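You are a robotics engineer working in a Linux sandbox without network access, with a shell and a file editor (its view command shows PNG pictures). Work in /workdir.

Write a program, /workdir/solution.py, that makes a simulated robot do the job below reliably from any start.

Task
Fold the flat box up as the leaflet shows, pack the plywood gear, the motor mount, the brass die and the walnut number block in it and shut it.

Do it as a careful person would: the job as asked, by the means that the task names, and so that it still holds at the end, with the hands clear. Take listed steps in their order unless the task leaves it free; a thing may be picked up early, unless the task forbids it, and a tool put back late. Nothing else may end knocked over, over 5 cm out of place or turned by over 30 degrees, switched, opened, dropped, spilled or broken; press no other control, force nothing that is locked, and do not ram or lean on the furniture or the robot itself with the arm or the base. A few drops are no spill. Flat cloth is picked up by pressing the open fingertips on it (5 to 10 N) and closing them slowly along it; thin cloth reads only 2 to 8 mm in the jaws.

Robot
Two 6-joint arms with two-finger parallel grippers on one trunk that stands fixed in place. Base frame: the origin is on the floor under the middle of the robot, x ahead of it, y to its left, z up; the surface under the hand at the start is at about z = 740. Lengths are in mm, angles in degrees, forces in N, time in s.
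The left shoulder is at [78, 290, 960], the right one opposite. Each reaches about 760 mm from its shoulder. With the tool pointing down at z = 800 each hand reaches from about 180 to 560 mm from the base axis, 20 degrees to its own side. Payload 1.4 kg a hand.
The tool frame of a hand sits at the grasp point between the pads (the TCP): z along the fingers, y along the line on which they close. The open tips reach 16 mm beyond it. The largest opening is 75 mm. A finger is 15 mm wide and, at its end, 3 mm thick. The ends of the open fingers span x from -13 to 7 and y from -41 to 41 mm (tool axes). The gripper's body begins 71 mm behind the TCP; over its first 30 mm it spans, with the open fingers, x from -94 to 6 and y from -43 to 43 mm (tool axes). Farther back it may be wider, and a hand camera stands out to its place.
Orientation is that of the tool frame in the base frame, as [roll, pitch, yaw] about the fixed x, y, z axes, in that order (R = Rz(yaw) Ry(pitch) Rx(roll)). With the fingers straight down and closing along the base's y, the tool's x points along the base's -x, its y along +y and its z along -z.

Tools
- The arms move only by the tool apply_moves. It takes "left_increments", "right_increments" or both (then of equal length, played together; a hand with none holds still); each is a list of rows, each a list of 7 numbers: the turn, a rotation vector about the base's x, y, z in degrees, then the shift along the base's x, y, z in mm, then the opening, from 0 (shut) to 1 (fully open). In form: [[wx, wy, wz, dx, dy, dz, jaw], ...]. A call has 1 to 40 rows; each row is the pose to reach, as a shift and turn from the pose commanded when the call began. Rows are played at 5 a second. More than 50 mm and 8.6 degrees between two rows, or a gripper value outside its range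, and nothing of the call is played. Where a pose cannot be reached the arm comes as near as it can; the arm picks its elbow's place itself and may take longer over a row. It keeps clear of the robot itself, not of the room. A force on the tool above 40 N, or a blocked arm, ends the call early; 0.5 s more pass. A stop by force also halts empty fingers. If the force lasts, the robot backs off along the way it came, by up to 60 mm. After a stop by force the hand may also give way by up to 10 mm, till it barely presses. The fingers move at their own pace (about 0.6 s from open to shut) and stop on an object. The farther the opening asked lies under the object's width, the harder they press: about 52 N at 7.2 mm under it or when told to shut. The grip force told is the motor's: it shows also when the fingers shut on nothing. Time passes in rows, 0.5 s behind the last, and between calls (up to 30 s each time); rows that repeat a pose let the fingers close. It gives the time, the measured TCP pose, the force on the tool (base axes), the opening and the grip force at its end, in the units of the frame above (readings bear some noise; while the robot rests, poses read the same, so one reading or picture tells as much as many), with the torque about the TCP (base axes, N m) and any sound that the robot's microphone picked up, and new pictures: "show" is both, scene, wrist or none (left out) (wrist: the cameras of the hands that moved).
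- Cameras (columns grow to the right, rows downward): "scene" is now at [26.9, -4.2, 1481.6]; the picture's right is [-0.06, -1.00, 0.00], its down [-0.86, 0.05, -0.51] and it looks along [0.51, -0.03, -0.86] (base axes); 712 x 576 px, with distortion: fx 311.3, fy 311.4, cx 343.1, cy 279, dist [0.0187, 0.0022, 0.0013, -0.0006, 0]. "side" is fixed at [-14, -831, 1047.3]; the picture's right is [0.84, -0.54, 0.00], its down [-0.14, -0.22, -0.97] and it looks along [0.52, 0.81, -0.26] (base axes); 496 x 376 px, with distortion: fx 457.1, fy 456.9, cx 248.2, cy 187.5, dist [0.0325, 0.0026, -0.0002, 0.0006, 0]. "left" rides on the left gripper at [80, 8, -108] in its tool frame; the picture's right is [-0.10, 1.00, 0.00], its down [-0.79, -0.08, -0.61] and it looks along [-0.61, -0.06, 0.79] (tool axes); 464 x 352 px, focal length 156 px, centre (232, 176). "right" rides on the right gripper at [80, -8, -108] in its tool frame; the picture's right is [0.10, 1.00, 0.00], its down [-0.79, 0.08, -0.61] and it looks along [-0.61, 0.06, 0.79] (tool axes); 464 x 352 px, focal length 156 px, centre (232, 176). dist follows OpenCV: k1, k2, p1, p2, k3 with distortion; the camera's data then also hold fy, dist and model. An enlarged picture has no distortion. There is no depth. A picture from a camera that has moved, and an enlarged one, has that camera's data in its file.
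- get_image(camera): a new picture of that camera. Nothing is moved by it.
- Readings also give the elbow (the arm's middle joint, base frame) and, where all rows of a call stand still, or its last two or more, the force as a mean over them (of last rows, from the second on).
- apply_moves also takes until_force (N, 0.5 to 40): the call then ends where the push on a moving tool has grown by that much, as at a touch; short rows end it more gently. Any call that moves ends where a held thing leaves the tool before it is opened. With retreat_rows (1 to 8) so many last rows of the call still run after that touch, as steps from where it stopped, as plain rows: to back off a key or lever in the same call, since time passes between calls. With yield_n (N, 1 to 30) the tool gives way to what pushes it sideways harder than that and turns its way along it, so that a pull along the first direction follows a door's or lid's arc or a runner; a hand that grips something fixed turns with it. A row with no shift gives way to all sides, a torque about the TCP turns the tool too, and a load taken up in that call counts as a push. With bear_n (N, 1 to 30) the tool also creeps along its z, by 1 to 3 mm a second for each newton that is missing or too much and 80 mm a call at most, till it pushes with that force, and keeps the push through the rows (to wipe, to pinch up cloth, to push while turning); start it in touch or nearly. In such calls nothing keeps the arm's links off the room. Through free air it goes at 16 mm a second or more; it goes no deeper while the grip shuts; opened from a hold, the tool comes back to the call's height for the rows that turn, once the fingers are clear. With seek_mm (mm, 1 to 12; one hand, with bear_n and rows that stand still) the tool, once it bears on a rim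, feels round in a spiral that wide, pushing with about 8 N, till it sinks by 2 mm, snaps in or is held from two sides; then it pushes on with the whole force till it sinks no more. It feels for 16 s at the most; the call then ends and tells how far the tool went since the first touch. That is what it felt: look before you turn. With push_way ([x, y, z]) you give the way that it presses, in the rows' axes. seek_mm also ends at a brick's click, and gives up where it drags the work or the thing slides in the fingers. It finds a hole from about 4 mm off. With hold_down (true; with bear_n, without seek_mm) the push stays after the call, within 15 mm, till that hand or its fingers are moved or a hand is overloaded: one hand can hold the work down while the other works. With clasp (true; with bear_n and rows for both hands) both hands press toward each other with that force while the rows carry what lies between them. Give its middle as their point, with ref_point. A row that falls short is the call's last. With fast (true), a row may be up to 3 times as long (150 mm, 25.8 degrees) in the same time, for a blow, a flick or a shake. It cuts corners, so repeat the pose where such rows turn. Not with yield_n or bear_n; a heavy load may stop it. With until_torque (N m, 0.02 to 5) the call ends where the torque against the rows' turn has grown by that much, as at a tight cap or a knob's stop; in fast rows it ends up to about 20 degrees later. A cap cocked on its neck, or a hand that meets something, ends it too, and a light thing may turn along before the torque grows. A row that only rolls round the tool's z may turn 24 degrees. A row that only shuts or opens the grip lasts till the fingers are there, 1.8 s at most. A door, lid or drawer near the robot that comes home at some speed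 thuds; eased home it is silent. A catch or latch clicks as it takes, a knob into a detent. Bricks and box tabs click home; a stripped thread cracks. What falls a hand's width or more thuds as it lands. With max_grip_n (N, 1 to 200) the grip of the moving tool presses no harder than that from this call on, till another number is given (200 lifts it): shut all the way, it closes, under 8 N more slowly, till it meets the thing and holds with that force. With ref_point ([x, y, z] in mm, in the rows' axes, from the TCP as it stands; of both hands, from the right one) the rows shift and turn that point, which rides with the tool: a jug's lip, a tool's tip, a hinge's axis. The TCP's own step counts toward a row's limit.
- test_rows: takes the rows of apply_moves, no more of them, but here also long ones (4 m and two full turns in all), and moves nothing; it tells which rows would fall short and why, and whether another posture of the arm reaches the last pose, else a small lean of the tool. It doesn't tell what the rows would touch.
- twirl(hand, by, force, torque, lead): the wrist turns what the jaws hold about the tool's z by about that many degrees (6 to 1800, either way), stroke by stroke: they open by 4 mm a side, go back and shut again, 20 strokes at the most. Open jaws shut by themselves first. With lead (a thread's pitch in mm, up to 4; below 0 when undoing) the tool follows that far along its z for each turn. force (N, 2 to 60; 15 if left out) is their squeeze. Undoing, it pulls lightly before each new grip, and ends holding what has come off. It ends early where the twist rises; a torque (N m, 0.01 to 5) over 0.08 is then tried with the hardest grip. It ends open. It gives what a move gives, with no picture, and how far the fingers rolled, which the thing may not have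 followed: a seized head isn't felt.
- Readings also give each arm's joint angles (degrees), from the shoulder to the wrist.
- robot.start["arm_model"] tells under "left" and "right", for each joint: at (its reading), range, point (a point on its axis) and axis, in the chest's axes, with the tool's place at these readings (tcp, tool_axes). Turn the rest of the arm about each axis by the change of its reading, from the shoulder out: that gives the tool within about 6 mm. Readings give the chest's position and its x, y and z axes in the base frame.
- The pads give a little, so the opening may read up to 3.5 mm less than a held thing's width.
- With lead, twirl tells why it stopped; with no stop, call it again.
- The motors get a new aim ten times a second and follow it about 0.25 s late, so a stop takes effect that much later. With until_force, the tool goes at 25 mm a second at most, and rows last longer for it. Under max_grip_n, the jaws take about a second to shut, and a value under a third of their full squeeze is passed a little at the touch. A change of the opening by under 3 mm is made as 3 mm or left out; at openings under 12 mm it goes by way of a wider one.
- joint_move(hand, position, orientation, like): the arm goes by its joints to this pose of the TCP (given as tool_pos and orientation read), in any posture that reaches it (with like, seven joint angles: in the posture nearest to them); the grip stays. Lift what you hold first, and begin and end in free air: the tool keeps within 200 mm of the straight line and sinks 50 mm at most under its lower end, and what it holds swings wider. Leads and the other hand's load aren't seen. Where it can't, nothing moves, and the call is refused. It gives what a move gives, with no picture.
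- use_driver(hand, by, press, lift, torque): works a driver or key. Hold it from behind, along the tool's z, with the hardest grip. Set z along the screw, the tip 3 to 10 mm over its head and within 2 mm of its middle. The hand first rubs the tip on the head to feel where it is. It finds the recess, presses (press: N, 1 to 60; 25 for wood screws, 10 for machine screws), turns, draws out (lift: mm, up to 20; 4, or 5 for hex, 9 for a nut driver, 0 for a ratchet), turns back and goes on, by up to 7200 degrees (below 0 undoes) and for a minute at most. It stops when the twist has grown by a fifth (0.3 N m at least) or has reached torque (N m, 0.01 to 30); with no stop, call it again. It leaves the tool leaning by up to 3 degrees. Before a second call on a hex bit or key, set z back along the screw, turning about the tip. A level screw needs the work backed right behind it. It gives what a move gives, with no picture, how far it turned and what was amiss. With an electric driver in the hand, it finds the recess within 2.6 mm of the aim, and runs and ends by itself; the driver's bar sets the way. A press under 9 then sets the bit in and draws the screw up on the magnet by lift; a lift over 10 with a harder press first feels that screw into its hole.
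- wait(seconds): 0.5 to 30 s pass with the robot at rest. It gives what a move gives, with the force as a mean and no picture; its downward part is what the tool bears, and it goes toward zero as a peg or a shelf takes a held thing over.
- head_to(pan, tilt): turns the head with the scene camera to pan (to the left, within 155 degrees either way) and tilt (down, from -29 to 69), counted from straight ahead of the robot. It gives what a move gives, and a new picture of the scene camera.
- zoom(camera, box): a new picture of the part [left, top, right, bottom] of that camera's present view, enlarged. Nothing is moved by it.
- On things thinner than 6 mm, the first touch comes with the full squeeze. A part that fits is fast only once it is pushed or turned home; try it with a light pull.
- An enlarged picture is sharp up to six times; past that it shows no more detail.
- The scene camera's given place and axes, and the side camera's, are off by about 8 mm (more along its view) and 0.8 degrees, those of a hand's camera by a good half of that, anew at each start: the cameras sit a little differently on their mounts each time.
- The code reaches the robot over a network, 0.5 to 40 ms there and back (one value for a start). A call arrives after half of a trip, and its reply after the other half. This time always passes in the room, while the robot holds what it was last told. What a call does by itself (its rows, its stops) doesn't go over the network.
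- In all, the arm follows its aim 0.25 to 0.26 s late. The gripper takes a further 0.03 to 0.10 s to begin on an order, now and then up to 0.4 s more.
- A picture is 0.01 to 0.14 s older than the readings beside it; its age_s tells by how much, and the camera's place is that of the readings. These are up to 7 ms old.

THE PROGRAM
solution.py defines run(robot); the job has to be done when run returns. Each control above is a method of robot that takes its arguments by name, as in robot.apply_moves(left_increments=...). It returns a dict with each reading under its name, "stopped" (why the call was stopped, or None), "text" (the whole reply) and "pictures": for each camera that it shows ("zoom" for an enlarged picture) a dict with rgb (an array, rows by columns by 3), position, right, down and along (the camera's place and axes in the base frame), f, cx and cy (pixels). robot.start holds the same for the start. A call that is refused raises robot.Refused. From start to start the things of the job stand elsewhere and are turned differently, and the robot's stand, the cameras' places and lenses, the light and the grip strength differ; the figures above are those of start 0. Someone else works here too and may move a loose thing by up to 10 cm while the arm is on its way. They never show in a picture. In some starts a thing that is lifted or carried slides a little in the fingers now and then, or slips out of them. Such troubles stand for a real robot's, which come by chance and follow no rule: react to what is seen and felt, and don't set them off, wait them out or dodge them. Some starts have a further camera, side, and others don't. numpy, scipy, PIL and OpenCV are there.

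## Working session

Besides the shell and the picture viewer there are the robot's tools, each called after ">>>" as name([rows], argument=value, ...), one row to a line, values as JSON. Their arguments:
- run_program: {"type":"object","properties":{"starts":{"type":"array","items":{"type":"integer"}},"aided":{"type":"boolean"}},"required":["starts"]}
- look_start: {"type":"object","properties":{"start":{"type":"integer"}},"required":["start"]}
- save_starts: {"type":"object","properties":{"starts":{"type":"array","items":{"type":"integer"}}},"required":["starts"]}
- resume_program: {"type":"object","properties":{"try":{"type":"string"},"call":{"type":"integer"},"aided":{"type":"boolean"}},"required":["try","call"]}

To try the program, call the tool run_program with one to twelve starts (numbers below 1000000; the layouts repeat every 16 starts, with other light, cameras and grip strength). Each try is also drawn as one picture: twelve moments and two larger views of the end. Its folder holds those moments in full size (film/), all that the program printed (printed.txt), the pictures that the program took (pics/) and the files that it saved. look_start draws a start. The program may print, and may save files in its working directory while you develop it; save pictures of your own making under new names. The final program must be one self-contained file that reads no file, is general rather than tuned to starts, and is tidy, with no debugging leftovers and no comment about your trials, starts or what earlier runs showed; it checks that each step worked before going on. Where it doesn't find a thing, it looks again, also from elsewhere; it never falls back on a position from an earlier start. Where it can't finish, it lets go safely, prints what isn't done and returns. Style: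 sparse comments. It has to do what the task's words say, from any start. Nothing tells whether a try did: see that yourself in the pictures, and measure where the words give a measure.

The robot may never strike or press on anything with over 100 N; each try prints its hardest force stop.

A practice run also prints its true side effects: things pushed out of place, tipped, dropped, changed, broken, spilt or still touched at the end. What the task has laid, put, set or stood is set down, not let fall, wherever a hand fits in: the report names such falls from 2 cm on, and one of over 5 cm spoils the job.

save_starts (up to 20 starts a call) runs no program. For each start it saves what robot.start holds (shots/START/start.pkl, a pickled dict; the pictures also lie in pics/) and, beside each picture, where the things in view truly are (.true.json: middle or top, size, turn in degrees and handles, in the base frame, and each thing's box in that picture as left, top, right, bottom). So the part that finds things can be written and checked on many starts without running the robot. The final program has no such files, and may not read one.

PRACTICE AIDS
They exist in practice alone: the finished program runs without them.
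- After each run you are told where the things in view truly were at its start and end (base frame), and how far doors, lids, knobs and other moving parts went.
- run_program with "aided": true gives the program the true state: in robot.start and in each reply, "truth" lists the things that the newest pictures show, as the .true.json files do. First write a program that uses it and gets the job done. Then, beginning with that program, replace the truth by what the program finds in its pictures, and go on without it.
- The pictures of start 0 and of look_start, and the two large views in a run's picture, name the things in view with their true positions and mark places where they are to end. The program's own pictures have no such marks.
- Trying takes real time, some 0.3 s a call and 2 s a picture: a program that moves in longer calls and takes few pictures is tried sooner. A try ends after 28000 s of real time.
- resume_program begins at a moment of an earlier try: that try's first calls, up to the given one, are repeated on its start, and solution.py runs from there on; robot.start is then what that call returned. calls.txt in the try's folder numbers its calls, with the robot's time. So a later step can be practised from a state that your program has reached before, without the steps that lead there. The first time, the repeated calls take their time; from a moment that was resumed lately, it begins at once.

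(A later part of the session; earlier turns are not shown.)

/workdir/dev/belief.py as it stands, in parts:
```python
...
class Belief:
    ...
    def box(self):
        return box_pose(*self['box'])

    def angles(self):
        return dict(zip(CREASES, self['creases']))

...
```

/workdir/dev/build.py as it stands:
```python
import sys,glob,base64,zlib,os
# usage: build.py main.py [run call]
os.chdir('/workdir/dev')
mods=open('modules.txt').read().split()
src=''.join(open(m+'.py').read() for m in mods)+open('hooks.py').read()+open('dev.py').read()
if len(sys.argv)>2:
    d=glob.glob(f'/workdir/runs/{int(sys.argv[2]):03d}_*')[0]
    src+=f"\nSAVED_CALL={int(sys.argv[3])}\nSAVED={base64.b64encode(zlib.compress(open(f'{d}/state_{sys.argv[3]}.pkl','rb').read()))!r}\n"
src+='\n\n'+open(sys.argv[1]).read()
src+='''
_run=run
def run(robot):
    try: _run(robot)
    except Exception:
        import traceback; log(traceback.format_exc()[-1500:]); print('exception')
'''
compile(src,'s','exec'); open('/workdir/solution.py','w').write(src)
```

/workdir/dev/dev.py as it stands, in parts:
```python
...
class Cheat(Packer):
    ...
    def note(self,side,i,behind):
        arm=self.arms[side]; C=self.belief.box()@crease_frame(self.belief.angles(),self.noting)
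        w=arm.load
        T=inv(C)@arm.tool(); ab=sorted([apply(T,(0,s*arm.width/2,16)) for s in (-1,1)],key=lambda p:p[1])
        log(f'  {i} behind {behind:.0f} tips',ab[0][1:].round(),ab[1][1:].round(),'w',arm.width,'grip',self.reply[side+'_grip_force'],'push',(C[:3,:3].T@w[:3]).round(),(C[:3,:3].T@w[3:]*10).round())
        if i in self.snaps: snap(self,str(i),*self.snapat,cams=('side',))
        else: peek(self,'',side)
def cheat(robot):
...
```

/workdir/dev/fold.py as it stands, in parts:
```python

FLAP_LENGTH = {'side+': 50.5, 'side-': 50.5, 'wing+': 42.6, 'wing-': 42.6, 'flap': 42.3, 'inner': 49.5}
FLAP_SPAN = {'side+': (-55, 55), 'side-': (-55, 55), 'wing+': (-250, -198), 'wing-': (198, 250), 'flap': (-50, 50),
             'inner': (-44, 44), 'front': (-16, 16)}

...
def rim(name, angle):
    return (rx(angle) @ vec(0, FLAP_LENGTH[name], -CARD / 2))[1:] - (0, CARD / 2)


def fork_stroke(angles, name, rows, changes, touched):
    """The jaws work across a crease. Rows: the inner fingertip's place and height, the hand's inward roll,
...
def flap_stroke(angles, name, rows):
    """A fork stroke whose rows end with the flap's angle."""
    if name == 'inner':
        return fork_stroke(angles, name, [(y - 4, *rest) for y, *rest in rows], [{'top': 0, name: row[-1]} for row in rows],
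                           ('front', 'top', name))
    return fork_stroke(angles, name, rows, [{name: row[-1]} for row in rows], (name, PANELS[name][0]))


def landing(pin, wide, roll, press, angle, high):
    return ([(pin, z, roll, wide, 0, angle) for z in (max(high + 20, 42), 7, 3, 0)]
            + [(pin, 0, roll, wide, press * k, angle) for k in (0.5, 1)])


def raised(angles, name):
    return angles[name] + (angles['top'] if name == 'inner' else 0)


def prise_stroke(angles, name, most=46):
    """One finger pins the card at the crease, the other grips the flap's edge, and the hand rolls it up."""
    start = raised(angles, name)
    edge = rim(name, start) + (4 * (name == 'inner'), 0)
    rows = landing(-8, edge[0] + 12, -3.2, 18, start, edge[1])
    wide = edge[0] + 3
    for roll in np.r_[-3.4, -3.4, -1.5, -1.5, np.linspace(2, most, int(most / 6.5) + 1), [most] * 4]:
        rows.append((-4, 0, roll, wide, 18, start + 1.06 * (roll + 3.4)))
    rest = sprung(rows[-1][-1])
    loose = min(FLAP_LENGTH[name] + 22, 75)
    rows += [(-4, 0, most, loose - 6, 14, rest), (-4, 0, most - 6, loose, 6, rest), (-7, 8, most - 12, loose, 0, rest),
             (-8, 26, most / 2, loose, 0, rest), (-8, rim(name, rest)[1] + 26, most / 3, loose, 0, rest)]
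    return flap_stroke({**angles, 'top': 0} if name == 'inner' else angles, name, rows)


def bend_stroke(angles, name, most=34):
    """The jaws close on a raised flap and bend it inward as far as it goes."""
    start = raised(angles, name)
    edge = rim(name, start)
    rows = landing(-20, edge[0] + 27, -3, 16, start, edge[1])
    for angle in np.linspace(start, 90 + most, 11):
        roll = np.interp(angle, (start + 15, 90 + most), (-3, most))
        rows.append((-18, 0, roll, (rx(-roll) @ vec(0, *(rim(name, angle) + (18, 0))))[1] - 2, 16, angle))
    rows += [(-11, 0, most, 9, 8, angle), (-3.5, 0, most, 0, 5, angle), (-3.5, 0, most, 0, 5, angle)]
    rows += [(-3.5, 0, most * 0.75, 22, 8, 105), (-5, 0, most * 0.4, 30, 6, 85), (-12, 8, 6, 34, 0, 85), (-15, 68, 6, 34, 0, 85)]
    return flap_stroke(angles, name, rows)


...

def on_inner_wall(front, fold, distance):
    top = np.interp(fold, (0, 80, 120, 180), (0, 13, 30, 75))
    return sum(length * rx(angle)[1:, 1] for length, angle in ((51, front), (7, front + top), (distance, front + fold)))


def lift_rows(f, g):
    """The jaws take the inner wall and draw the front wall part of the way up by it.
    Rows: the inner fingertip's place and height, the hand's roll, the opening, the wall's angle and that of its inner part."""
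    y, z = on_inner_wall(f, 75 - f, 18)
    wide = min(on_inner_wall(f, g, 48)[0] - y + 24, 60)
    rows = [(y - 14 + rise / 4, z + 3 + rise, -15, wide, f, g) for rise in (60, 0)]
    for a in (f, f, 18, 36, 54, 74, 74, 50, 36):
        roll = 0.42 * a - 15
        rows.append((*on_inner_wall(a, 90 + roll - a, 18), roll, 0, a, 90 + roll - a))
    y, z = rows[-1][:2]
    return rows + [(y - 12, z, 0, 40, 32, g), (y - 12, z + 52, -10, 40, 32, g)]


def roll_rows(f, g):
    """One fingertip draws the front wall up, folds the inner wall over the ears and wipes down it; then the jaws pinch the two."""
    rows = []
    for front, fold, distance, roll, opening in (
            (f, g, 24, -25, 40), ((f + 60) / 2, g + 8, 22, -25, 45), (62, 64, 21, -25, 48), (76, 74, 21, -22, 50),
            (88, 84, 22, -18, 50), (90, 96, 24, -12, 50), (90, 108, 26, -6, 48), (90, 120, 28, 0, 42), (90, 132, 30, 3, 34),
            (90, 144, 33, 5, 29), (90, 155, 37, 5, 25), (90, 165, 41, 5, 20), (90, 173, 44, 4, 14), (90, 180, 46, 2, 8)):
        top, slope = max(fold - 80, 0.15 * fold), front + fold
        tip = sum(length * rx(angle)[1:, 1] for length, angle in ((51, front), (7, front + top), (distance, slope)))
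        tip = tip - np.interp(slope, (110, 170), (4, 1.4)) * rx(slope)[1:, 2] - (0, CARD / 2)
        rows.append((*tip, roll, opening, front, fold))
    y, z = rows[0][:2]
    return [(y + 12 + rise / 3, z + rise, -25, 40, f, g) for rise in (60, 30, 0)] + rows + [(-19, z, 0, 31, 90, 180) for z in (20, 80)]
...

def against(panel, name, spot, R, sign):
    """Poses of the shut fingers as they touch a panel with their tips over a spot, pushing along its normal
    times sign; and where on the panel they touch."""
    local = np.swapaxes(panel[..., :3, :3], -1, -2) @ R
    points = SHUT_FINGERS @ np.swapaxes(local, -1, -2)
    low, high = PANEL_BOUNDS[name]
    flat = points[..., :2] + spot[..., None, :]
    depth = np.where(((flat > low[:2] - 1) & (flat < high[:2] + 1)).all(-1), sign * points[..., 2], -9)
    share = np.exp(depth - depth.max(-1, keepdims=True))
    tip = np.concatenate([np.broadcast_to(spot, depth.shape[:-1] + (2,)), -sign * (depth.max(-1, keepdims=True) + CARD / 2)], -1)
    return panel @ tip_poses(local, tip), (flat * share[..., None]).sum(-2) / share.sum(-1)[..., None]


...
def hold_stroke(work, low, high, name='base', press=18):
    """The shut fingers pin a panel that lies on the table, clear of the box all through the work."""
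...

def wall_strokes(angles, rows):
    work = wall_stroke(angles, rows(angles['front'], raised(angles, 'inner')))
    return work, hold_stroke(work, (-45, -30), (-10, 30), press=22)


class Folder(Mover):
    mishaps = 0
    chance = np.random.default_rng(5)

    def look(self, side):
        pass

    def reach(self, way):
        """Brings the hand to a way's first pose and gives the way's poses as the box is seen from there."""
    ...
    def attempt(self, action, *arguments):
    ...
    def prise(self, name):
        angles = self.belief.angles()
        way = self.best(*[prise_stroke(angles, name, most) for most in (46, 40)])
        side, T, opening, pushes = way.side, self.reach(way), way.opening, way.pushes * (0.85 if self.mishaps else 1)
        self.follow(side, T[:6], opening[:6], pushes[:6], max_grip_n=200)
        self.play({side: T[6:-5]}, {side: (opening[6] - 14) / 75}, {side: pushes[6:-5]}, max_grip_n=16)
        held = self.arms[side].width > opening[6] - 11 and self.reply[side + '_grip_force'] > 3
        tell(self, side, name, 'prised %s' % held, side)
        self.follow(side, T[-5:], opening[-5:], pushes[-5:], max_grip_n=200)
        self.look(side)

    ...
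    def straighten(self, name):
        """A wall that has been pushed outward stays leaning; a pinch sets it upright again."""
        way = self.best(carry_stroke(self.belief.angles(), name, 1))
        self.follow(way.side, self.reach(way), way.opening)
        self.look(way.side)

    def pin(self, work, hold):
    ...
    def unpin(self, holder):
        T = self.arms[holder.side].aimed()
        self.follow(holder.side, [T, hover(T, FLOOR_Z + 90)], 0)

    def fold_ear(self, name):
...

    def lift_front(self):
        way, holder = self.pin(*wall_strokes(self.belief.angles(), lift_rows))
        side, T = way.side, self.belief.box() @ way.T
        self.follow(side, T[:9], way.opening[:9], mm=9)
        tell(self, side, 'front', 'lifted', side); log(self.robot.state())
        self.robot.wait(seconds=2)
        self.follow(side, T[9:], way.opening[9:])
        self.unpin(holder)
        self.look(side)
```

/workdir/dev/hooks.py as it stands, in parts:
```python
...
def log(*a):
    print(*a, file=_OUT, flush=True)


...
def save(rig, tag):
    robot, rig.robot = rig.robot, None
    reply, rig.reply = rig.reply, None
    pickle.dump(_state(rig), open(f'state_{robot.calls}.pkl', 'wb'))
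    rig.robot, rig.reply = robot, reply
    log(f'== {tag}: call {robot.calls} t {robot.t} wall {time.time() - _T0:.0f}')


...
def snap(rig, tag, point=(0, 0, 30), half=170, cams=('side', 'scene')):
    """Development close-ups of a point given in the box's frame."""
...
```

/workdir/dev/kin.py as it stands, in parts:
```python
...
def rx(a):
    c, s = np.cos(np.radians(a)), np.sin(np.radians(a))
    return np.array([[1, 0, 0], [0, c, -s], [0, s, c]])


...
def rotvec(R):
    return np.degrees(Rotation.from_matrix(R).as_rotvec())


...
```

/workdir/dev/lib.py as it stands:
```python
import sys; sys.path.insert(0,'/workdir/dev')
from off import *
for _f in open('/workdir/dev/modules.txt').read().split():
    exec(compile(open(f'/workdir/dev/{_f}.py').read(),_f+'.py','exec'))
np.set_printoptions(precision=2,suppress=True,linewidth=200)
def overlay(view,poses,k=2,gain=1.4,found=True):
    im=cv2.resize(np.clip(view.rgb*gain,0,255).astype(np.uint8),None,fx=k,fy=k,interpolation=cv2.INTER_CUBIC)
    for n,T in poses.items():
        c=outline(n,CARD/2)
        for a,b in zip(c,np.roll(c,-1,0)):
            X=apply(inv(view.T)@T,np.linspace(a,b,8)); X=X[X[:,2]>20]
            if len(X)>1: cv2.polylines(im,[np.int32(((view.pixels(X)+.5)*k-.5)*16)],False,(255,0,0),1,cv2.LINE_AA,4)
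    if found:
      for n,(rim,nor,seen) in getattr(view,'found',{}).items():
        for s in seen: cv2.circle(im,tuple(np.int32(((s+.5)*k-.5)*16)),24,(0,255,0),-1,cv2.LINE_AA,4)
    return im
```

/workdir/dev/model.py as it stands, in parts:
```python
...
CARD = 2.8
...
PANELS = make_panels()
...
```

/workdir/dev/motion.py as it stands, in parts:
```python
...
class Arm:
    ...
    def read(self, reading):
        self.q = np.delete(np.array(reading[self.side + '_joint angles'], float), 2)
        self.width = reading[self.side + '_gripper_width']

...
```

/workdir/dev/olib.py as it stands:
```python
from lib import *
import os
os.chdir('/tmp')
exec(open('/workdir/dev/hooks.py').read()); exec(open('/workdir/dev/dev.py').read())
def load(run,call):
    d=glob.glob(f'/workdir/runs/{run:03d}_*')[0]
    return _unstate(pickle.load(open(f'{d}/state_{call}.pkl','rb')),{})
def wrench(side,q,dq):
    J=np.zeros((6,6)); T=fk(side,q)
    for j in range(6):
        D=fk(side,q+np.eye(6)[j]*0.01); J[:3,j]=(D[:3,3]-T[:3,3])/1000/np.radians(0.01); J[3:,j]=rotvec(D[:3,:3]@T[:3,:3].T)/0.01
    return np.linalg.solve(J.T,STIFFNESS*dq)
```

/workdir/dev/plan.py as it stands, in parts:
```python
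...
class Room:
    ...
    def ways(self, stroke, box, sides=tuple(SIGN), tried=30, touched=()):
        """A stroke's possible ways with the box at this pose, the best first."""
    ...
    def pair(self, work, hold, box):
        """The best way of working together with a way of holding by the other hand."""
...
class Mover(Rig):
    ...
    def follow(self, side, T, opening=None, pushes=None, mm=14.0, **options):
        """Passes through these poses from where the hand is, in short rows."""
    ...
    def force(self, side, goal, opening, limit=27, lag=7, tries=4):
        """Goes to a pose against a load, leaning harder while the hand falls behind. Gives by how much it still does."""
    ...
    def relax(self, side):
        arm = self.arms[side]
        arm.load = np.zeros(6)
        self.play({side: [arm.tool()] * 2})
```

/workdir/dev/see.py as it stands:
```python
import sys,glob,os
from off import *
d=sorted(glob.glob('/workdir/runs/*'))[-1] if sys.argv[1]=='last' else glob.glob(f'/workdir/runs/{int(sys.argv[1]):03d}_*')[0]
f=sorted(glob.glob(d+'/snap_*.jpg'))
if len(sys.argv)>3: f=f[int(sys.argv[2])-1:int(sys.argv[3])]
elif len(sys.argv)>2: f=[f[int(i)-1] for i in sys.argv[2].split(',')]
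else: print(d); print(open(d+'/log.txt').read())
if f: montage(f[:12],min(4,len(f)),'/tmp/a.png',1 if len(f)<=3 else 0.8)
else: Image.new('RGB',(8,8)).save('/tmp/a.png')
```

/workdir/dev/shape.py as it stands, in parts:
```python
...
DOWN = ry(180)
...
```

>>> resume_program(try="044_start14", call=249, aided=true)

```text
start 14: the program ran to its end; ended at 611 s after 135 calls; force stops 0; side effects: none; picture: runs/048_start14/film.png
truly, at the start (base frame, mm): flat box middle [325.0, -154.0, 741.0], turned 123.0 degrees; plywood gear middle [702.0, 155.0, 749.0], turned 101.0 degrees; flat box inside top [324.0, -155.0, 743.0], turned 123.0 degrees; motor mount middle [558.0, -33.0, 748.0], turned 109.0 degrees; brass die middle [504.0, 60.0, 748.0], turned 18.0 degrees; walnut number block middle [713.0, -9.0, 749.0], turned 27.0 degrees; flat box right side middle [264.0, -60.0, 741.0], turned to -0.0 degrees (shut 90.0, open 0.0); flat box back wall middle [236.0, -213.0, 741.0], turned to -0.0 degrees (shut 90.0, open 0.0); flat box front wall middle [415.0, -96.0, 741.0], turned to -0.0 degrees (shut 90.0, open 0.0); flat box right back ear middle [175.0, -119.0, 741.0], turned to 0.0 degrees (shut 90.0, open 0.0); flat box right front ear middle [354.0, -2.0, 741.0], turned to -0.0 degrees (shut 90.0, open 0.0); flat box left side middle [387.0, -248.0, 741.0], turned to 0.0 degrees (shut 90.0, open 0.0); flat box wall top middle [439.0, -80.0, 741.0], turned to -0.0 degrees (shut 90.0, open 0.0); flat box inner wall middle [463.0, -64.0, 741.0], turned to -0.0 degrees (shut 90.0, open 0.0); flat box left back ear middle [297.0, -306.0, 741.0], turned to 0.0 degrees (shut 90.0, open 0.0); flat box left front ear middle [477.0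, -189.0, 741.0], turned to -0.0 degrees (shut 90.0, open 0.0)
truly, at the end (base frame, mm): flat box middle [398.0, -79.0, 741.0], turned 171.0 degrees; plywood gear middle [701.0, 121.0, 765.0], turned 148.0 degrees; flat box inside top [397.0, -81.0, 743.0], turned 171.0 degrees; motor mount middle [596.0, -128.0, 748.0], turned 90.0 degrees; brass die middle [614.0, 34.0, 748.0], turned 0.0 degrees; walnut number block middle [684.0, -36.0, 749.0], turned 27.0 degrees; flat box inner wall middle [412.0, 10.0, 798.0], turned to 73.2 degrees (shut 90.0, open 0.0); flat box wall top middle [415.0, 33.0, 785.0], turned to 31.7 degrees (shut 90.0, open 0.0); flat box right front ear middle [350.0, 12.0, 771.0], turned to 82.1 degrees (shut 90.0, open 0.0); flat box front wall middle [413.0, 17.0, 762.0], turned to 52.1 degrees (shut 90.0, open 0.0); flat box left back ear middle [445.0, -173.0, 769.0], turned to 74.7 degrees (shut 90.0, open 0.0); flat box right back ear middle [324.0, -149.0, 771.0], turned to 85.8 degrees (shut 90.0, open 0.0); flat box left front ear middle [469.0, -9.0, 769.0], turned to 85.0 degrees (shut 90.0, open 0.0); flat box left side middle [485.0, -93.0, 767.0], turned to 85.1 degrees (shut 90.0, open 0.0); flat box back wall middle [381.0, -185.0, 742.0], turned to 0.2 degrees (shut 90.0, open 0.0); flat box right side middle [309.0, -65.0, 767.0], turned to 82.2 degrees (shut 90.0, open 0.0)
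truly, parts that move: flat box right side turns from 90 (shut) to 0 (open) degrees: -0 at the start, -0 to 87.9 on the way, 82.2 at the end; flat box back wall turns from 90 (shut) to 0 (open) degrees: -0 at the start, -0 to 0.4 on the way, 0.2 at the end; flat box front wall turns from 90 (shut) to 0 (open) degrees: -0 at the start, -1.1 to 90.5 on the way, 52.1 at the end; flat box right back ear turns from 90 (shut) to 0 (open) degrees: 0 at the start, -0.7 to 147.8 on the way, 85.8 at the end; flat box right front ear turns from 90 (shut) to 0 (open) degrees: -0 at the start, -0.8 to 141.9 on the way, 82.1 at the end; flat box left side turns from 90 (shut) to 0 (open) degrees: 0 at the start, 0 to 88 on the way, 85.1 at the end; flat box wall top turns from 90 (shut) to 0 (open) degrees: -0 at the start, -0.1 to 58.9 on the way, 31.7 at the end; flat box inner wall turns from 90 (shut) to 0 (open) degrees: -0 at the start, -0 to 124.2 on the way, 73.2 at the end
```

```bash
cd /workdir/dev; python3 see.py last
```

```text
/workdir/runs/048_start14
   look 400.5 box 395,-83,742 81 t0 inner=39.6 side-=84.4 side+=81.4 top=5.3
   look 408.7 box 395,-83,742 81 t0 
   look 414.3 box 395,-83,741 81 t0 
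   * ear box 395,-83,741 81 t0 back_ear-=147.7 side-=79.6
   look 430.1 box 395,-83,741 81 t0 back_ear-=85.9
   look 438.5 box 395,-83,741 81 t0 
   look 444.1 box 395,-83,741 81 t0 
   * ear box 395,-83,741 81 t0 back_ear+=147.7 side+=78.5
   look 459.9 box 395,-83,741 81 t0 back_ear+=86.0
   look 470.0 box 395,-83,741 81 t0 
   look 475.0 box 395,-83,741 81 t0 
   * ear box 395,-83,741 81 t0 front_ear+=141.4 side+=75.7
   look 490.0 box 395,-83,741 81 t0 front_ear+=82.1
   look 496.4 box 395,-83,741 81 t0 
   look 501.5 box 395,-83,741 81 t0 
   * ear box 395,-83,741 81 t0 front_ear-=146.1 side-=75.2
   look 517.1 box 395,-83,741 81 t0 front_ear-=85.0
== ears: call 296 t 517.1 wall 298
   look 522.4 box 395,-83,741 81 t0 
   look 526.0 box 394,-85,742 81 t0 side+=82.3
   look 528.1 box 394,-85,742 81 t0 
   look 531.8 box 396,-81,742 81 t0 side-=85.1
== straight: call 305 t 531.8 wall 326
   look 535.3 box 396,-81,742 81 t0 
   look 540.5 box 396,-81,741 81 t0 
      lifted tips [21.2 75.8] [23.1 76.4] grip 54.9 w 2.0 F [-2.2  5.3 -1.3] M [-0.  -0.9 -2.2] 56.8
box 396,-80,741 81 t0 front=56.8 inner=42.9 top=8.6
   look 553.5 box 396,-80,741 81 t0 front=28.3 inner=39.8 top=6.1
== lifted: call 316 t 553.5 wall 370
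   look 557.5 box 396,-80,741 81 t0 
   look 561.8 box 396,-80,741 81 t0 back_ear-=84.9 side-=86.3
left 5.729048470690691 [-34.4 -12.5  17.7] [-18.8 -18.8 -88.6]
[ 61.2  48.6 -25.   40.   28.1  45.9]
  3 behind 4 tips [63. 54.] [99. 37.] w 40.1 grip 0.0 push [-1. -0. -1.] [0. 0. 0.]
   *  box 397,-80,741 81 t0 
[ 41.9  61.9 -25.   45.   44.   53.9]
  4 behind 5 tips [46. 62.] [88. 44.] w 45.9 grip 0.1 push [-1. -2.  1.] [0. 0. 0.]
   *  box 397,-80,741 81 t0 front=41.1 inner=44.0 top=7.2
[ 16.5  69.2 -25.   48.   62.   64. ]
  5 behind 3 tips [15. 75.] [59. 55.] w 48.6 grip 0.1 push [-0. -2.  0.] [0. 0. 0.]
   *  box 397,-80,741 81 t0 front=62.1 inner=49.7 front_ear-=86.2 front_ear+=83.3 side+=81.0 top=9.4
[ -4.4  67.5 -22.   50.   76.   74. ]
  6 behind 7 tips [-9. 75.] [36. 56.] w 49.0 grip 0.1 push [ 1. -1. -2.] [0. 0. 0.]
   *  box 397,-80,741 81 t0 front=77.1 inner=56.1 front_ear-=88.1 front_ear+=86.6 side+=80.1
[-21.1  60.9 -18.   50.   88.   84. ]
  7 behind 3 tips [-22.  66.] [24. 50.] w 49.0 grip 0.1 push [ 1. -0. -2.] [0. 0. 0.]
   [1] 7 side: box 397,-80,741 81 t0 front=85.1 inner=68.0 front_ear-=89.0 front_ear+=88.5 top=13.3
[-25.9  55.2 -12.   50.   90.   96. ]
  8 behind 5 tips [-29.  62.] [19. 51.] w 49.0 grip 0.4 push [ 1.  1. -3.] [0. 0. 0.]
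   *  box 397,-80,741 81 t0 front=89.7 inner=71.4 back_ear-=84.1 front_ear+=90.7 top=14.9
[-28.4  49.1  -6.   48.   90.  108. ]
  9 behind 4 tips [-31.  55.] [17. 49.] w 49.0 grip 0.0 push [ 1.  1. -3.] [0. 0. 0.]
   [2] 9 side: box 397,-80,741 81 t0 inner=82.3 front_ear-=90.0 front_ear+=92.1 top=17.4
[-29.4  42.2   0.   42.   90.  120. ]
  10 behind 5 tips [-31.  49.] [11. 49.] w 42.2 grip 0.4 push [ 0.  1. -5.] [0. 0. 0.]
   *  box 397,-80,741 81 t0 inner=94.3 side+=81.2
[-28.7  34.9   3.   34.   90.  132. ]
  11 behind 5 tips [-30.  41.] [ 4. 43.] w 34.0 grip 0.2 push [-0.  2. -7.] [0. 0. 0.]
   [3] 11 side: box 397,-80,741 81 t0 inner=106.8 front_ear+=91.1 side+=82.7
   >> 356 stopped in row 1 (left hand): the held thing left the tool; the commanded pose is now the measured one
[-26.8  26.8   5.   29.   90.  144. ]
  12 behind 5 tips [-25.  27.] [ 3. 30.] w 27.9 grip 3.0 push [-1.  1. -8.] [0. 0. 0.]
   [4] 12 side: box 397,-80,741 81 t0 inner=124.0 back_ear-=78.9 front_ear+=89.8 side+=85.9 top=23.7
   >> 359 stopped in row 1 (left hand): the held thing left the tool; the commanded pose is now the measured one
   >> 361 stopped in row 1 (left hand): the held thing left the tool; the commanded pose is now the measured one
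[-23.7  18.5   5.   25.   90.  155. ]
  13 behind 20 tips [-20.   3.] [5. 6.] w 25.2 grip 2.1 push [-6.  2.  7.] [0. 0. 0.]
   [5] 13 side: box 397,-80,741 81 t0 back_ear-=77.0 side-=87.2 side+=87.1 top=35.5
   >> 365 stopped in row 1 (left hand): the held thing left the tool; the commanded pose is now the measured one
[-18.9  11.    5.   20.   90.  165. ]
  14 behind 13 tips [-14.   4.] [6. 6.] w 20.1 grip 2.5 push [-6.  2. 14.] [0. 0. 0.]
   [6] 14 side: box 397,-79,741 81 t0 inner=121.7 back_ear-=75.9 top=46.4
   >> 371 stopped in row 1 (left hand): the held thing left the tool; the commanded pose is now the measured one
[-13.7   5.7   4.   14.   90.  173. ]
  15 behind 7 tips [-12.   9.] [ 3. 10.] w 14.6 grip 2.6 push [-4.  1. 13.] [0. 0. 0.]
   [7] 15 side: box 397,-79,741 81 t0 inner=120.4 top=53.9
[ -8.3   2.4   2.    8.   90.  180. ]
  16 behind 8 tips [-7. 10.] [ 2. 10.] w 8.8 grip 21.3 push [-0. -0.  7.] [0. 0. 0.]
   [8] 16 side: box 398,-79,741 81 t0 back_ear-=75.1 top=58.7
== pinched: call 378 t 605.1 wall 499
   look 610.5 box 398,-79,741 81 t0 front=52.1 inner=73.2 front_ear-=85.0 side-=85.1 front_ear+=82.1 side+=82.2 top=31.7
   [9] end side: box 398,-79,741 81 t0 
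   [10] end left: box 398,-79,741 81 t0 
== front: call 384 t 610.5 wall 512
```

View /tmp/a.png

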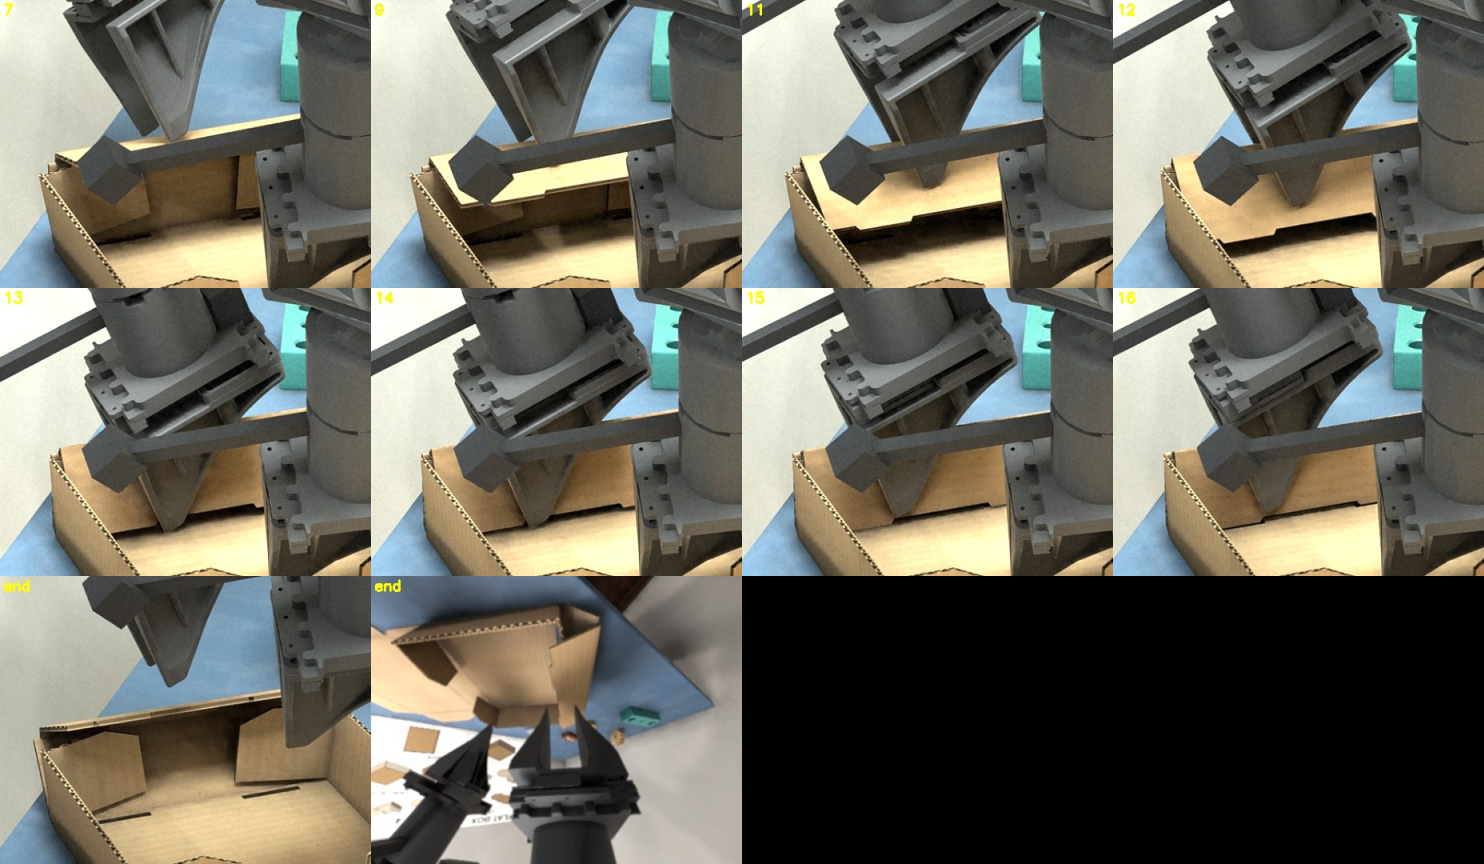

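```bash
cd /workdir/dev; cp fold.py old/fold_048.py; python3 - <<'E'
s=open('fold.py').read()
s=s.replace("'flap': 42.3, 'inner': 49.5}","'flap': 42.3, 'top': 56.5}").replace("'inner': (-44, 44), 'front'","'top': (-44, 44), 'front'")
a=s.index("    if name == 'inner':\n        return fork_stroke"); b=s.index("    return fork_stroke(angles, name, rows, [{name: row[-1]}")
s=s[:a]+s[b:]
s=s.replace("[{name: row[-1]} for row in rows], (name, PANELS[name][0]))","[{name: row[-1]} for row in rows], (name, PANELS[name][0], 'inner'))")
a=s.index("def raised("); b=s.index("def prise_stroke")
s=s[:a]+s[b:]
s=s.replace("""    start = raised(angles, name)
    edge = rim(name, start) + (4 * (name == 'inner'), 0)""","""    start = angles[name]
    edge = rim(name, start)""")
s=s.replace("return flap_stroke({**angles, 'top': 0} if name == 'inner' else angles, name, rows)","return flap_stroke(angles, name, rows)")
s=s.replace("start = raised(angles, name)","start = angles[name]")
a=s.index("def on_inner_wall"); b=s.index("def against(")
s=s[:a]+'''def on_inner_wall(front, fold, distance):
    """A point of the rolled wall, this far from its top crease, which takes the first 90 degrees of the fold."""
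    return sum(length * rx(angle)[1:, 1] for length, angle in ((51, front), (7, front + min(fold, 90)), (distance - 7, front + fold)))


def roll_rows(f, g):
    """A fingertip gets under the raised edge, lifts the front wall, folds the rest over the ears, and the jaws pinch the two walls.
    Rows: that fingertip's place and height, the hand's roll, the opening, the front wall's angle and the fold."""
    y, z = on_inner_wall(f, g, 56)
    under = max(y - z + 7, on_inner_wall(f, g, 33)[0])
    rows = [(y + 30, 75, -50, 0, f, g), (y + 12, 22, -50, 0, f, g), (y + 5, 3, -50, 0, f, g), (under, 3, -50, 0, f, g)]
    rising = [(f + (90 - f) * k, g + more, 35, roll, opening) for k, more, roll, opening in (
        (0.14, 8, -50, 0), (0.3, 13, -45, 0), (0.48, 14, -38, 8), (0.66, 14, -30, 20), (0.84, 14, -24, 32), (1, 18, -18, 42))]
    for front, fold, distance, roll, opening in rising + [
            (90, 68, 37, -14, 48), (90, 86, 38, -10, 50), (90, 102, 39, -6, 50), (90, 118, 39, -2, 46), (90, 134, 39, 1, 39),
            (90, 150, 40, 3, 30), (90, 165, 41, 3, 20), (90, 180, 42, 2, 9)]:
        slope = front + fold
        tip = on_inner_wall(front, fold, distance) - np.interp(slope, (110, 170), (4, 1.4)) * rx(slope)[1:, 2] - (0, CARD / 2)
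        rows.append((*tip, roll, opening, front, fold))
    return rows + [(-19, z, 0, 31, 90, 180) for z in (20, 80)]


def roll_strokes(angles):
    rows = roll_rows(angles['front'], angles['top'] + angles['inner'])
    changes = [{'front': f, 'top': min(g, 90), 'inner': max(g - 90, 0)} for *_, f, g in rows]
    work = fork_stroke(angles, 'front', [(*row[:4], 0) for row in rows], changes, ('front', 'top', 'inner', 'front_ear+', 'front_ear-'))
    return work, hold_stroke(work, (-45, -30), (-10, 30), press=20)


'''+s[b:]
a=s.index("def wall_strokes"); b=s.index("class Folder")
s=s[:a]+s[b:]
s=s[:s.index("\n    def lift_front")]
s=s.replace("for most in (46, 40)])","for most in (46, 40, 34, 28)])")
open('fold.py','w').write(s)
E
cat > e8.py <<'E'
def run(robot):
    rig=cheat(robot); rig.look('right')
    for name in ('back_ear-','back_ear+','front_ear+','front_ear-'):
        if rig.belief[name]<60: rig.fold_ear(name)
    for name in ('side+','side-'):
        if rig.belief[name]<80: rig.straighten(name)
    save(rig,'straight')
    for i in range(4):
        if rig.belief['top']+rig.belief['inner']>22: break
        rig.attempt(rig.prise,'top')
    save(rig,'prised')
    front(rig)
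def front(rig):
    way,holder=rig.pin(*roll_strokes(rig.belief.angles()))
    T=rig.belief.box()@way.T; s=way.side; log(s,way.score,holder.T[2][:3,3],rotvec(way.T[-1][:3,:3]@DOWN))
    rig.noting='front'; rig.snaps=(3,5,9,11,13,15,16,17); rig.snapat=((90,0,35),110)
    rig.follow(s,T[:3],way.opening[:3])
    rows=roll_rows(rig.belief['front'],rig.belief['top']+rig.belief['inner'])
    for i in range(3,len(T)-2):
        b=rig.force(s,T[i],way.opening[i],limit=18,lag=6,tries=3); log(np.array(rows[i])); rig.note(s,i,b)
        if b>25: break
    save(rig,'pinched')
    rig.relax(s)
    rig.follow(s,T[-2:],way.opening[-2:])
    rig.unpin(holder); rig.look(s)
    snap(rig,'end',*rig.snapat,cams=('side',s))
    save(rig,'front')
E
cat > t2.py <<'E'
from olib import *
rig=load(48,305); A=rig.belief.angles(); A.update(top=0,inner=0)
for top in (0,16):
  A['top']=top
  for m in (46,40,34,28):
    st=prise_stroke(A,'top',m); w=rig.room.ways(st,rig.belief.box()); print(top,m,len(st.T),[(x.side,round(x.score,1)) for x in w[:5]],len(w))
A['top']=25
for r in roll_rows(0,25): print(np.array(r))
w,h=roll_strokes(A); b=rig.room.pair(w,h,rig.belief.box()); print(len(w.T),len(h.T),b and (b[0],b[1].side))
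E
python3 t2.py
```

```text
0 46 0 [] 0
0 40 0 [] 0
0 34 0 [] 0
0 28 2 [('left', np.float64(0.8)), ('right', np.float64(-7.3))] 2
16 46 0 [] 0
16 40 0 [] 0
16 34 0 [] 0
16 28 2 [('left', np.float64(0.8)), ('right', np.float64(-6.8))] 2
[131.8  75.  -50.    0.    0.   25. ]
[113.8  22.  -50.    0.    0.   25. ]
[106.8   3.  -50.    0.    0.   25. ]
[ 85.1   3.  -50.    0.    0.   25. ]
[ 77.1  31.9 -50.    0.   12.6  33. ]
[ 63.9  51.8 -45.    0.   27.   38. ]
[ 45.9  67.6 -38.    8.   43.2  39. ]
[ 24.8  77.7 -30.   20.   59.4  39. ]
[  1.6  81.4 -24.   32.   75.6  39. ]
[-21.7  77.2 -18.   42.   90.   43. ]
[-33.6  65.2 -14.   48.   90.   68. ]
[-37.8  53.6 -10.   50.   90.   86. ]
[-38.6  44.3  -6.   50.   90.  102. ]
[-35.9  35.8  -2.   46.   90.  118. ]
[-31.   28.4   1.   39.   90.  134. ]
[-24.7  21.7   3.   30.   90.  150. ]
[-17.2  17.1   3.   20.   90.  165. ]
[ -8.4  14.6   2.    9.   90.  180. ]
[-19  20   0  31  90 180]
[-19  80   0  31  90 180]
40 345 (np.float64(14.627965535136845), 'left')
```

```bash
cd /workdir/dev; cat > t2.py <<'E'
from olib import *
rig=load(48,305); A=rig.belief.angles(); A.update(top=0,inner=0); print(A)
for e in (90,96,102,110):
  A['front_ear+']=A['front_ear-']=e
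  for m in (40,34,28):
    st=prise_stroke(A,'top',m); w=rig.room.ways(st,rig.belief.box()); print(e,m,len(st.T),[(x.side,round(x.score,1),x.T[5][:2,3].round(),round(x.T[5][1,2],2)) for x in w[:3]],len(w))
E
python3 t2.py
```

```text
{'front': np.float64(0.0), 'top': 0, 'inner': 0, 'back': np.float64(-0.0), 'lid': np.float64(0.0), 'flap': np.float64(0.0), 'side+': np.float64(81.9), 'front_ear+': np.float64(81.9), 'back_ear+': np.float64(85.8), 'wing+': np.float64(0.1), 'side-': np.float64(85.1), 'front_ear-': np.float64(84.9), 'back_ear-': np.float64(85.8), 'wing-': np.float64(0.3)}
90 40 0 [] 0
90 34 0 [] 0
90 28 3 [('left', np.float64(2.2), array([160., -15.]), np.float64(-0.41)), ('left', np.float64(-0.8), array([160.,   7.]), np.float64(-0.41)), ('right', np.float64(-7.0), array([160.,   7.]), np.float64(-0.41))] 4
96 40 0 [] 0
96 34 1 [] 0
96 28 26 [('left', np.float64(8.8), array([160.,   3.]), np.float64(-0.21)), ('left', np.float64(7.5), array([160.,  22.]), np.float64(-0.0)), ('left', np.float64(7.3), array([160., -15.]), np.float64(-0.41))] 10
102 40 0 [] 0
102 34 11 [('left', np.float64(-1.0), array([160., -15.]), np.float64(-0.41)), ('left', np.float64(-1.6), array([160.,  25.]), np.float64(-0.21)), ('left', np.float64(-2.0), array([160.,  44.]), np.float64(-0.0))] 8
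102 28 45 [('left', np.float64(9.5), array([160.,  47.]), np.float64(-0.21)), ('left', np.float64(8.8), array([160.,   3.]), np.float64(-0.21)), ('left', np.float64(8.5), array([160.,  44.]), np.float64(-0.0))] 17
110 40 0 [] 0
110 34 22 [('left', np.float64(6.9), array([160.,   3.]), np.float64(-0.21)), ('left', np.float64(5.9), array([160., -15.]), np.float64(-0.41)), ('left', np.float64(2.7), array([160.,  47.]), np.float64(-0.21))] 13
110 28 48 [('left', np.float64(10.9), array([160.,  47.]), np.float64(-0.21)), ('left', np.float64(10.1), array([160.,  44.]), np.float64(-0.0)), ('left', np.float64(10.1), array([160.,  25.]), np.float64(-0.21))] 17
```

```bash
cd /workdir/dev; python3 - <<'E'
s=open('fold.py').read()
s=s.replace("""    start = angles[name]
    edge = rim(name, start)
    rows = landing(-8,""","""    start = angles[name]
    edge = rim(name, start)
    if name == 'top':
        angles = {**angles, 'front_ear+': 110, 'front_ear-': 110}  # they give way to the finger's back
    rows = landing(-8,""")
open('fold.py','w').write(s)
E
python3 build.py e8.py 42 226
```

```text
(no output)
```

>>> resume_program(try="042_start14", call=226, aided=true)

```text
start 14: the program ran to its end; ended at 595 s after 145 calls; force stops 0; side effects: none; picture: runs/049_start14/film.png
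truly, at the start (base frame, mm): flat box middle [325.0, -154.0, 741.0], turned 123.0 degrees; plywood gear middle [702.0, 155.0, 749.0], turned 101.0 degrees; flat box inside top [324.0, -155.0, 743.0], turned 123.0 degrees; motor mount middle [558.0, -33.0, 748.0], turned 109.0 degrees; brass die middle [504.0, 60.0, 748.0], turned 18.0 degrees; walnut number block middle [713.0, -9.0, 749.0], turned 27.0 degrees; flat box right side middle [264.0, -60.0, 741.0], turned to -0.0 degrees (shut 90.0, open 0.0); flat box back wall middle [236.0, -213.0, 741.0], turned to -0.0 degrees (shut 90.0, open 0.0); flat box front wall middle [415.0, -96.0, 741.0], turned to -0.0 degrees (shut 90.0, open 0.0); flat box right back ear middle [175.0, -119.0, 741.0], turned to 0.0 degrees (shut 90.0, open 0.0); flat box right front ear middle [354.0, -2.0, 741.0], turned to -0.0 degrees (shut 90.0, open 0.0); flat box left side middle [387.0, -248.0, 741.0], turned to 0.0 degrees (shut 90.0, open 0.0); flat box wall top middle [439.0, -80.0, 741.0], turned to -0.0 degrees (shut 90.0, open 0.0); flat box inner wall middle [463.0, -64.0, 741.0], turned to -0.0 degrees (shut 90.0, open 0.0); flat box left back ear middle [297.0, -306.0, 741.0], turned to 0.0 degrees (shut 90.0, open 0.0); flat box left front ear middle [477.0, -189.0, 741.0], turned to -0.0 degrees (shut 90.0, open 0.0)
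truly, at the end (base frame, mm): flat box middle [382.0, -87.0, 741.0], turned 169.0 degrees; plywood gear middle [701.0, 121.0, 765.0], turned 148.0 degrees; flat box inside top [382.0, -89.0, 743.0], turned 169.0 degrees; motor mount middle [596.0, -128.0, 748.0], turned 90.0 degrees; brass die middle [614.0, 34.0, 748.0], turned 0.0 degrees; walnut number block middle [684.0, -36.0, 749.0], turned 27.0 degrees; flat box inner wall middle [400.0, 3.0, 800.0], turned to 70.2 degrees (shut 90.0, open 0.0); flat box wall top middle [404.0, 25.0, 785.0], turned to 30.5 degrees (shut 90.0, open 0.0); flat box right front ear middle [338.0, 4.0, 771.0], turned to 85.0 degrees (shut 90.0, open 0.0); flat box front wall middle [401.0, 9.0, 762.0], turned to 51.7 degrees (shut 90.0, open 0.0); flat box left back ear middle [426.0, -178.0, 769.0], turned to 85.0 degrees (shut 90.0, open 0.0); flat box right back ear middle [306.0, -154.0, 771.0], turned to 84.7 degrees (shut 90.0, open 0.0); flat box left front ear middle [456.0, -19.0, 769.0], turned to 83.4 degrees (shut 90.0, open 0.0); flat box back wall middle [361.0, -192.0, 742.0], turned to 0.3 degrees (shut 90.0, open 0.0); flat box left side middle [469.0, -104.0, 767.0], turned to 85.0 degrees (shut 90.0, open 0.0); flat box right side middle [294.0, -70.0, 767.0], turned to 82.2 degrees (shut 90.0, open 0.0)
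truly, parts that move: flat box right side turns from 90 (shut) to 0 (open) degrees: -0 at the start, -0 to 87.8 on the way, 82.2 at the end; flat box back wall turns from 90 (shut) to 0 (open) degrees: -0 at the start, -0 to 1.7 on the way, 0.3 at the end; flat box front wall turns from 90 (shut) to 0 (open) degrees: -0 at the start, -0.8 to 91.6 on the way, 51.7 at the end; flat box right back ear turns from 90 (shut) to 0 (open) degrees: 0 at the start, -0.7 to 147.8 on the way, 84.7 at the end; flat box right front ear turns from 90 (shut) to 0 (open) degrees: -0 at the start, -0.8 to 146.7 on the way, 85 at the end; flat box left side turns from 90 (shut) to 0 (open) degrees: 0 at the start, 0 to 87.8 on the way, 85 at the end; flat box wall top turns from 90 (shut) to 0 (open) degrees: -0 at the start, -0.1 to 59.6 on the way, 30.5 at the end; flat box inner wall turns from 90 (shut) to 0 (open) degrees: -0 at the start, -0 to 122.7 on the way, 70.2 at the end
```

```bash
cd /workdir/dev; python3 see.py last
```

```text
/workdir/runs/049_start14
   look 363.8 box 394,-90,741 80 t0 side-=84.5 side+=81.4
   look 374.4 box 394,-90,741 80 t0 front_ear+=-0.8
   look 380.0 box 394,-90,741 80 t0 
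   * ear box 394,-90,741 80 t0 back_ear-=147.4 side-=80.5
   look 395.8 box 394,-90,742 80 t0 back_ear-=85.7
   look 402.5 box 394,-90,742 80 t0 
   look 407.1 box 394,-90,741 80 t0 
   * ear box 394,-90,741 80 t0 back_ear+=147.1 side+=78.7
   look 422.9 box 394,-90,741 80 t0 back_ear+=85.5
   look 436.6 box 394,-90,741 80 t0 
   look 441.6 box 394,-90,741 80 t0 
   * ear box 394,-90,741 80 t0 front_ear+=146.1 side+=76.9
   look 457.1 box 394,-90,741 80 t0 front_ear+=85.0
   look 465.5 box 394,-90,741 80 t0 
   look 469.9 box 394,-90,741 80 t0 
   * ear box 394,-90,741 80 t0 front_ear-=143.7 side-=75.4
   look 485.1 box 394,-91,741 80 t0 front_ear-=83.4
   look 493.0 box 394,-91,741 80 t0 
   look 496.6 box 392,-89,742 81 t0 side+=82.3
   look 498.7 box 392,-89,742 81 t0 
   look 502.4 box 394,-86,741 81 t0 side-=85.1
== straight: call 282 t 502.4 wall 313
   look 510.5 box 394,-86,741 81 t0 
      prised True tips [-1.7  1.8] [46.  27.4] grip 13.2 w 54.1 F [-1.   1.9 18. ] M [-5.2 -0.1  0.5] 16.2
   look 517.8 box 393,-88,742 81 t0 inner=1.9 top=3.2
   look 519.6 box 393,-88,742 81 t0 
      prised True tips [4.3 2.4] [50.2 27.7] grip 9.8 w 52.4 F [-2.4  2.3 18.5] M [-5.3  0.3 -0.1] 19.1
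   look 526.8 box 393,-86,742 81 t0 front=-0.8 inner=3.2
   look 529.1 box 393,-86,742 81 t0 
   >> 301 stopped in row 14 (left hand): the held thing left the tool; the commanded pose is now the measured one
      prised False tips [7.9 5.7] [45.9 31.5] grip 4.5 w 45.9 F [ 1.2  2.6 17.4] M [-5.9  3.2  2.7] 16.4
   look 537.5 box 383,-86,742 79 t0 inner=8.7
   look 539.6 box 383,-86,742 79 t0 
   >> 309 stopped in row 13 (left hand): the held thing left the tool; the commanded pose is now the measured one
      prised False tips [4.5 4.4] [43.9 25.9] grip 4.6 w 44.9 F [-0.7  2.2 19. ] M [-3.9 -0.2  0.1] 11.1
   look 548.6 box 382,-88,742 79 t0 inner=15.4 top=4.1
== prised: call 313 t 548.6 wall 421
   look 552.0 box 382,-88,742 79 t0 
   look 557.2 box 382,-88,741 79 t0 front=0.6
left 7.6 [-48.7  -4.8  17.7] [-18.8 -18.8 -88.6]
[ 90.7   3.  -50.    0.    0.6  19.6]
  3 behind 3 tips [94.  4.] [94.  4.] w 0.0 grip 39.4 push [-0.  0.  0.] [0. 0. 0.]
   [1] 3 side: box 382,-88,741 79 t0 top=5.0
[ 78.8  30.  -50.    0.   13.1  27.6]
  4 behind 6 tips [83. 26.] [83. 26.] w 0.0 grip 39.6 push [-1.  0.  3.] [0. 0. 0.]
   *  box 382,-88,741 79 t0 front=7.4 inner=24.5 top=11.7
[ 66.2  50.4 -45.    0.   27.4  32.6]
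  5 behind 2 tips [68. 50.] [68. 50.] w 0.0 grip 39.5 push [-1.  0.  3.] [0. 0. 0.]
   [2] 5 side: box 382,-88,741 79 t0 front=23.3 inner=26.0 top=13.6
[ 48.7  66.9 -38.    8.   43.5  33.6]
  6 behind 1 tips [51. 69.] [56. 64.] w 7.5 grip 0.1 push [-1.  0.  3.] [0. 0. 0.]
   *  box 382,-88,741 79 t0 front=40.7 inner=26.8
[ 27.8  77.8 -30.   20.   59.6  33.6]
  7 behind 1 tips [30. 82.] [48. 71.] w 20.4 grip 0.0 push [-1.  0.  3.] [0. 0. 0.]
   *  box 382,-88,741 79 t0 front=56.7 side-=84.0
[  4.8  82.4 -24.   32.   75.7  33.6]
  8 behind 3 tips [ 5. 87.] [34. 73.] w 32.0 grip 0.1 push [-1.  1.  1.] [0. 0. 0.]
   *  box 382,-88,741 79 t0 front=74.2 inner=26.0 front_ear-=86.8 side-=83.0 front_ear+=86.4
[-18.8  79.3 -18.   42.   90.   37.6]
  9 behind 3 tips [-17.  84.] [23. 71.] w 42.2 grip 0.1 push [-1.  1.  1.] [0. 0. 0.]
   [3] 9 side: box 382,-88,741 79 t0 front=89.4 front_ear-=89.5 front_ear+=89.7
[-33.6  65.2 -14.   48.   90.   68. ]
  10 behind 5 tips [-31.  73.] [16. 61.] w 47.9 grip 0.0 push [-1.  0. -0.] [0. 0. 0.]
   *  box 382,-88,741 79 t0 front=91.2 inner=40.9 front_ear-=97.3 front_ear+=95.9 side+=81.4 top=24.2
[-37.8  53.6 -10.   50.   90.   86. ]
  11 behind 4 tips [-37.  61.] [13. 52.] w 50.7 grip 0.0 push [-1. -0. -1.] [0. 0. 0.]
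   [4] 11 side: box 382,-88,741 79 t0 inner=42.2 front_ear-=100.9 front_ear+=98.9 top=42.1
[-38.6  44.3  -6.   50.   90.  102. ]
  12 behind 6 tips [-38.  53.] [12. 47.] w 50.7 grip 0.1 push [-0. -2. -5.] [0. 0. 0.]
   *  box 382,-88,741 79 t0 inner=59.0 front_ear-=99.0 front_ear+=97.6 top=39.6
[-35.9  35.8  -2.   46.   90.  118. ]
  13 behind 10 tips [-44.  37.] [ 1. 34.] w 45.9 grip 0.2 push [-3.  3. -1.] [0. 0. 0.]
   [5] 13 side: box 382,-88,741 79 t0 front=90.1 inner=81.5 front_ear-=92.7 front_ear+=92.7 side+=83.4 top=38.2
   >> 350 stopped in row 1 (left hand): the held thing left the tool; the commanded pose is now the measured one
[-31.   28.4   1.   39.   90.  134. ]
  14 behind 4 tips [-34.  34.] [ 5. 34.] w 39.1 grip 1.2 push [-3.  3. -1.] [0. 0. 0.]
   *  box 382,-88,741 79 t0 front=88.0 inner=93.0 front_ear-=89.3 side-=83.9 front_ear+=89.3 top=36.4
   >> 354 stopped in row 1 (left hand): the held thing left the tool; the commanded pose is now the measured one
[-24.7  21.7   3.   30.   90.  150. ]
  15 behind 5 tips [-26.  30.] [ 4. 32.] w 29.2 grip 1.1 push [-2.  3. -4.] [0. 0. 0.]
   [6] 15 side: box 382,-88,741 79 t0 front=88.9 inner=107.5 side-=85.2 side+=85.2
   >> 358 stopped in row 1 (left hand): the held thing left the tool; the commanded pose is now the measured one
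[-17.2  17.1   3.   20.   90.  165. ]
  16 behind 19 tips [-16.   4.] [4. 5.] w 20.1 grip 1.4 push [-3.  4.  3.] [0. 0. 0.]
   [7] 16 side: box 382,-88,741 79 t0 front=90.4 inner=122.2 side-=87.4 side+=87.4 top=45.0
[ -8.4  14.6   2.    9.   90.  180. ]
  17 behind 12 tips [-7. 10.] [ 2. 10.] w 9.2 grip 6.6 push [-3.  5. 10.] [0. 0. 0.]
   [8] 17 side: box 382,-87,744 79 t2 back=1.7 inner=120.2 top=59.2
== pinched: call 365 t 589.8 wall 537
   look 595.2 box 382,-87,741 79 t0 back=0.3 front=51.7 inner=70.2 front_ear-=83.4 side-=85.0 front_ear+=85.0 side+=82.2 top=30.5
   [9] end side: box 382,-87,741 79 t0 
   [10] end left: box 382,-87,741 79 t0 
== front: call 371 t 595.2 wall 550
```

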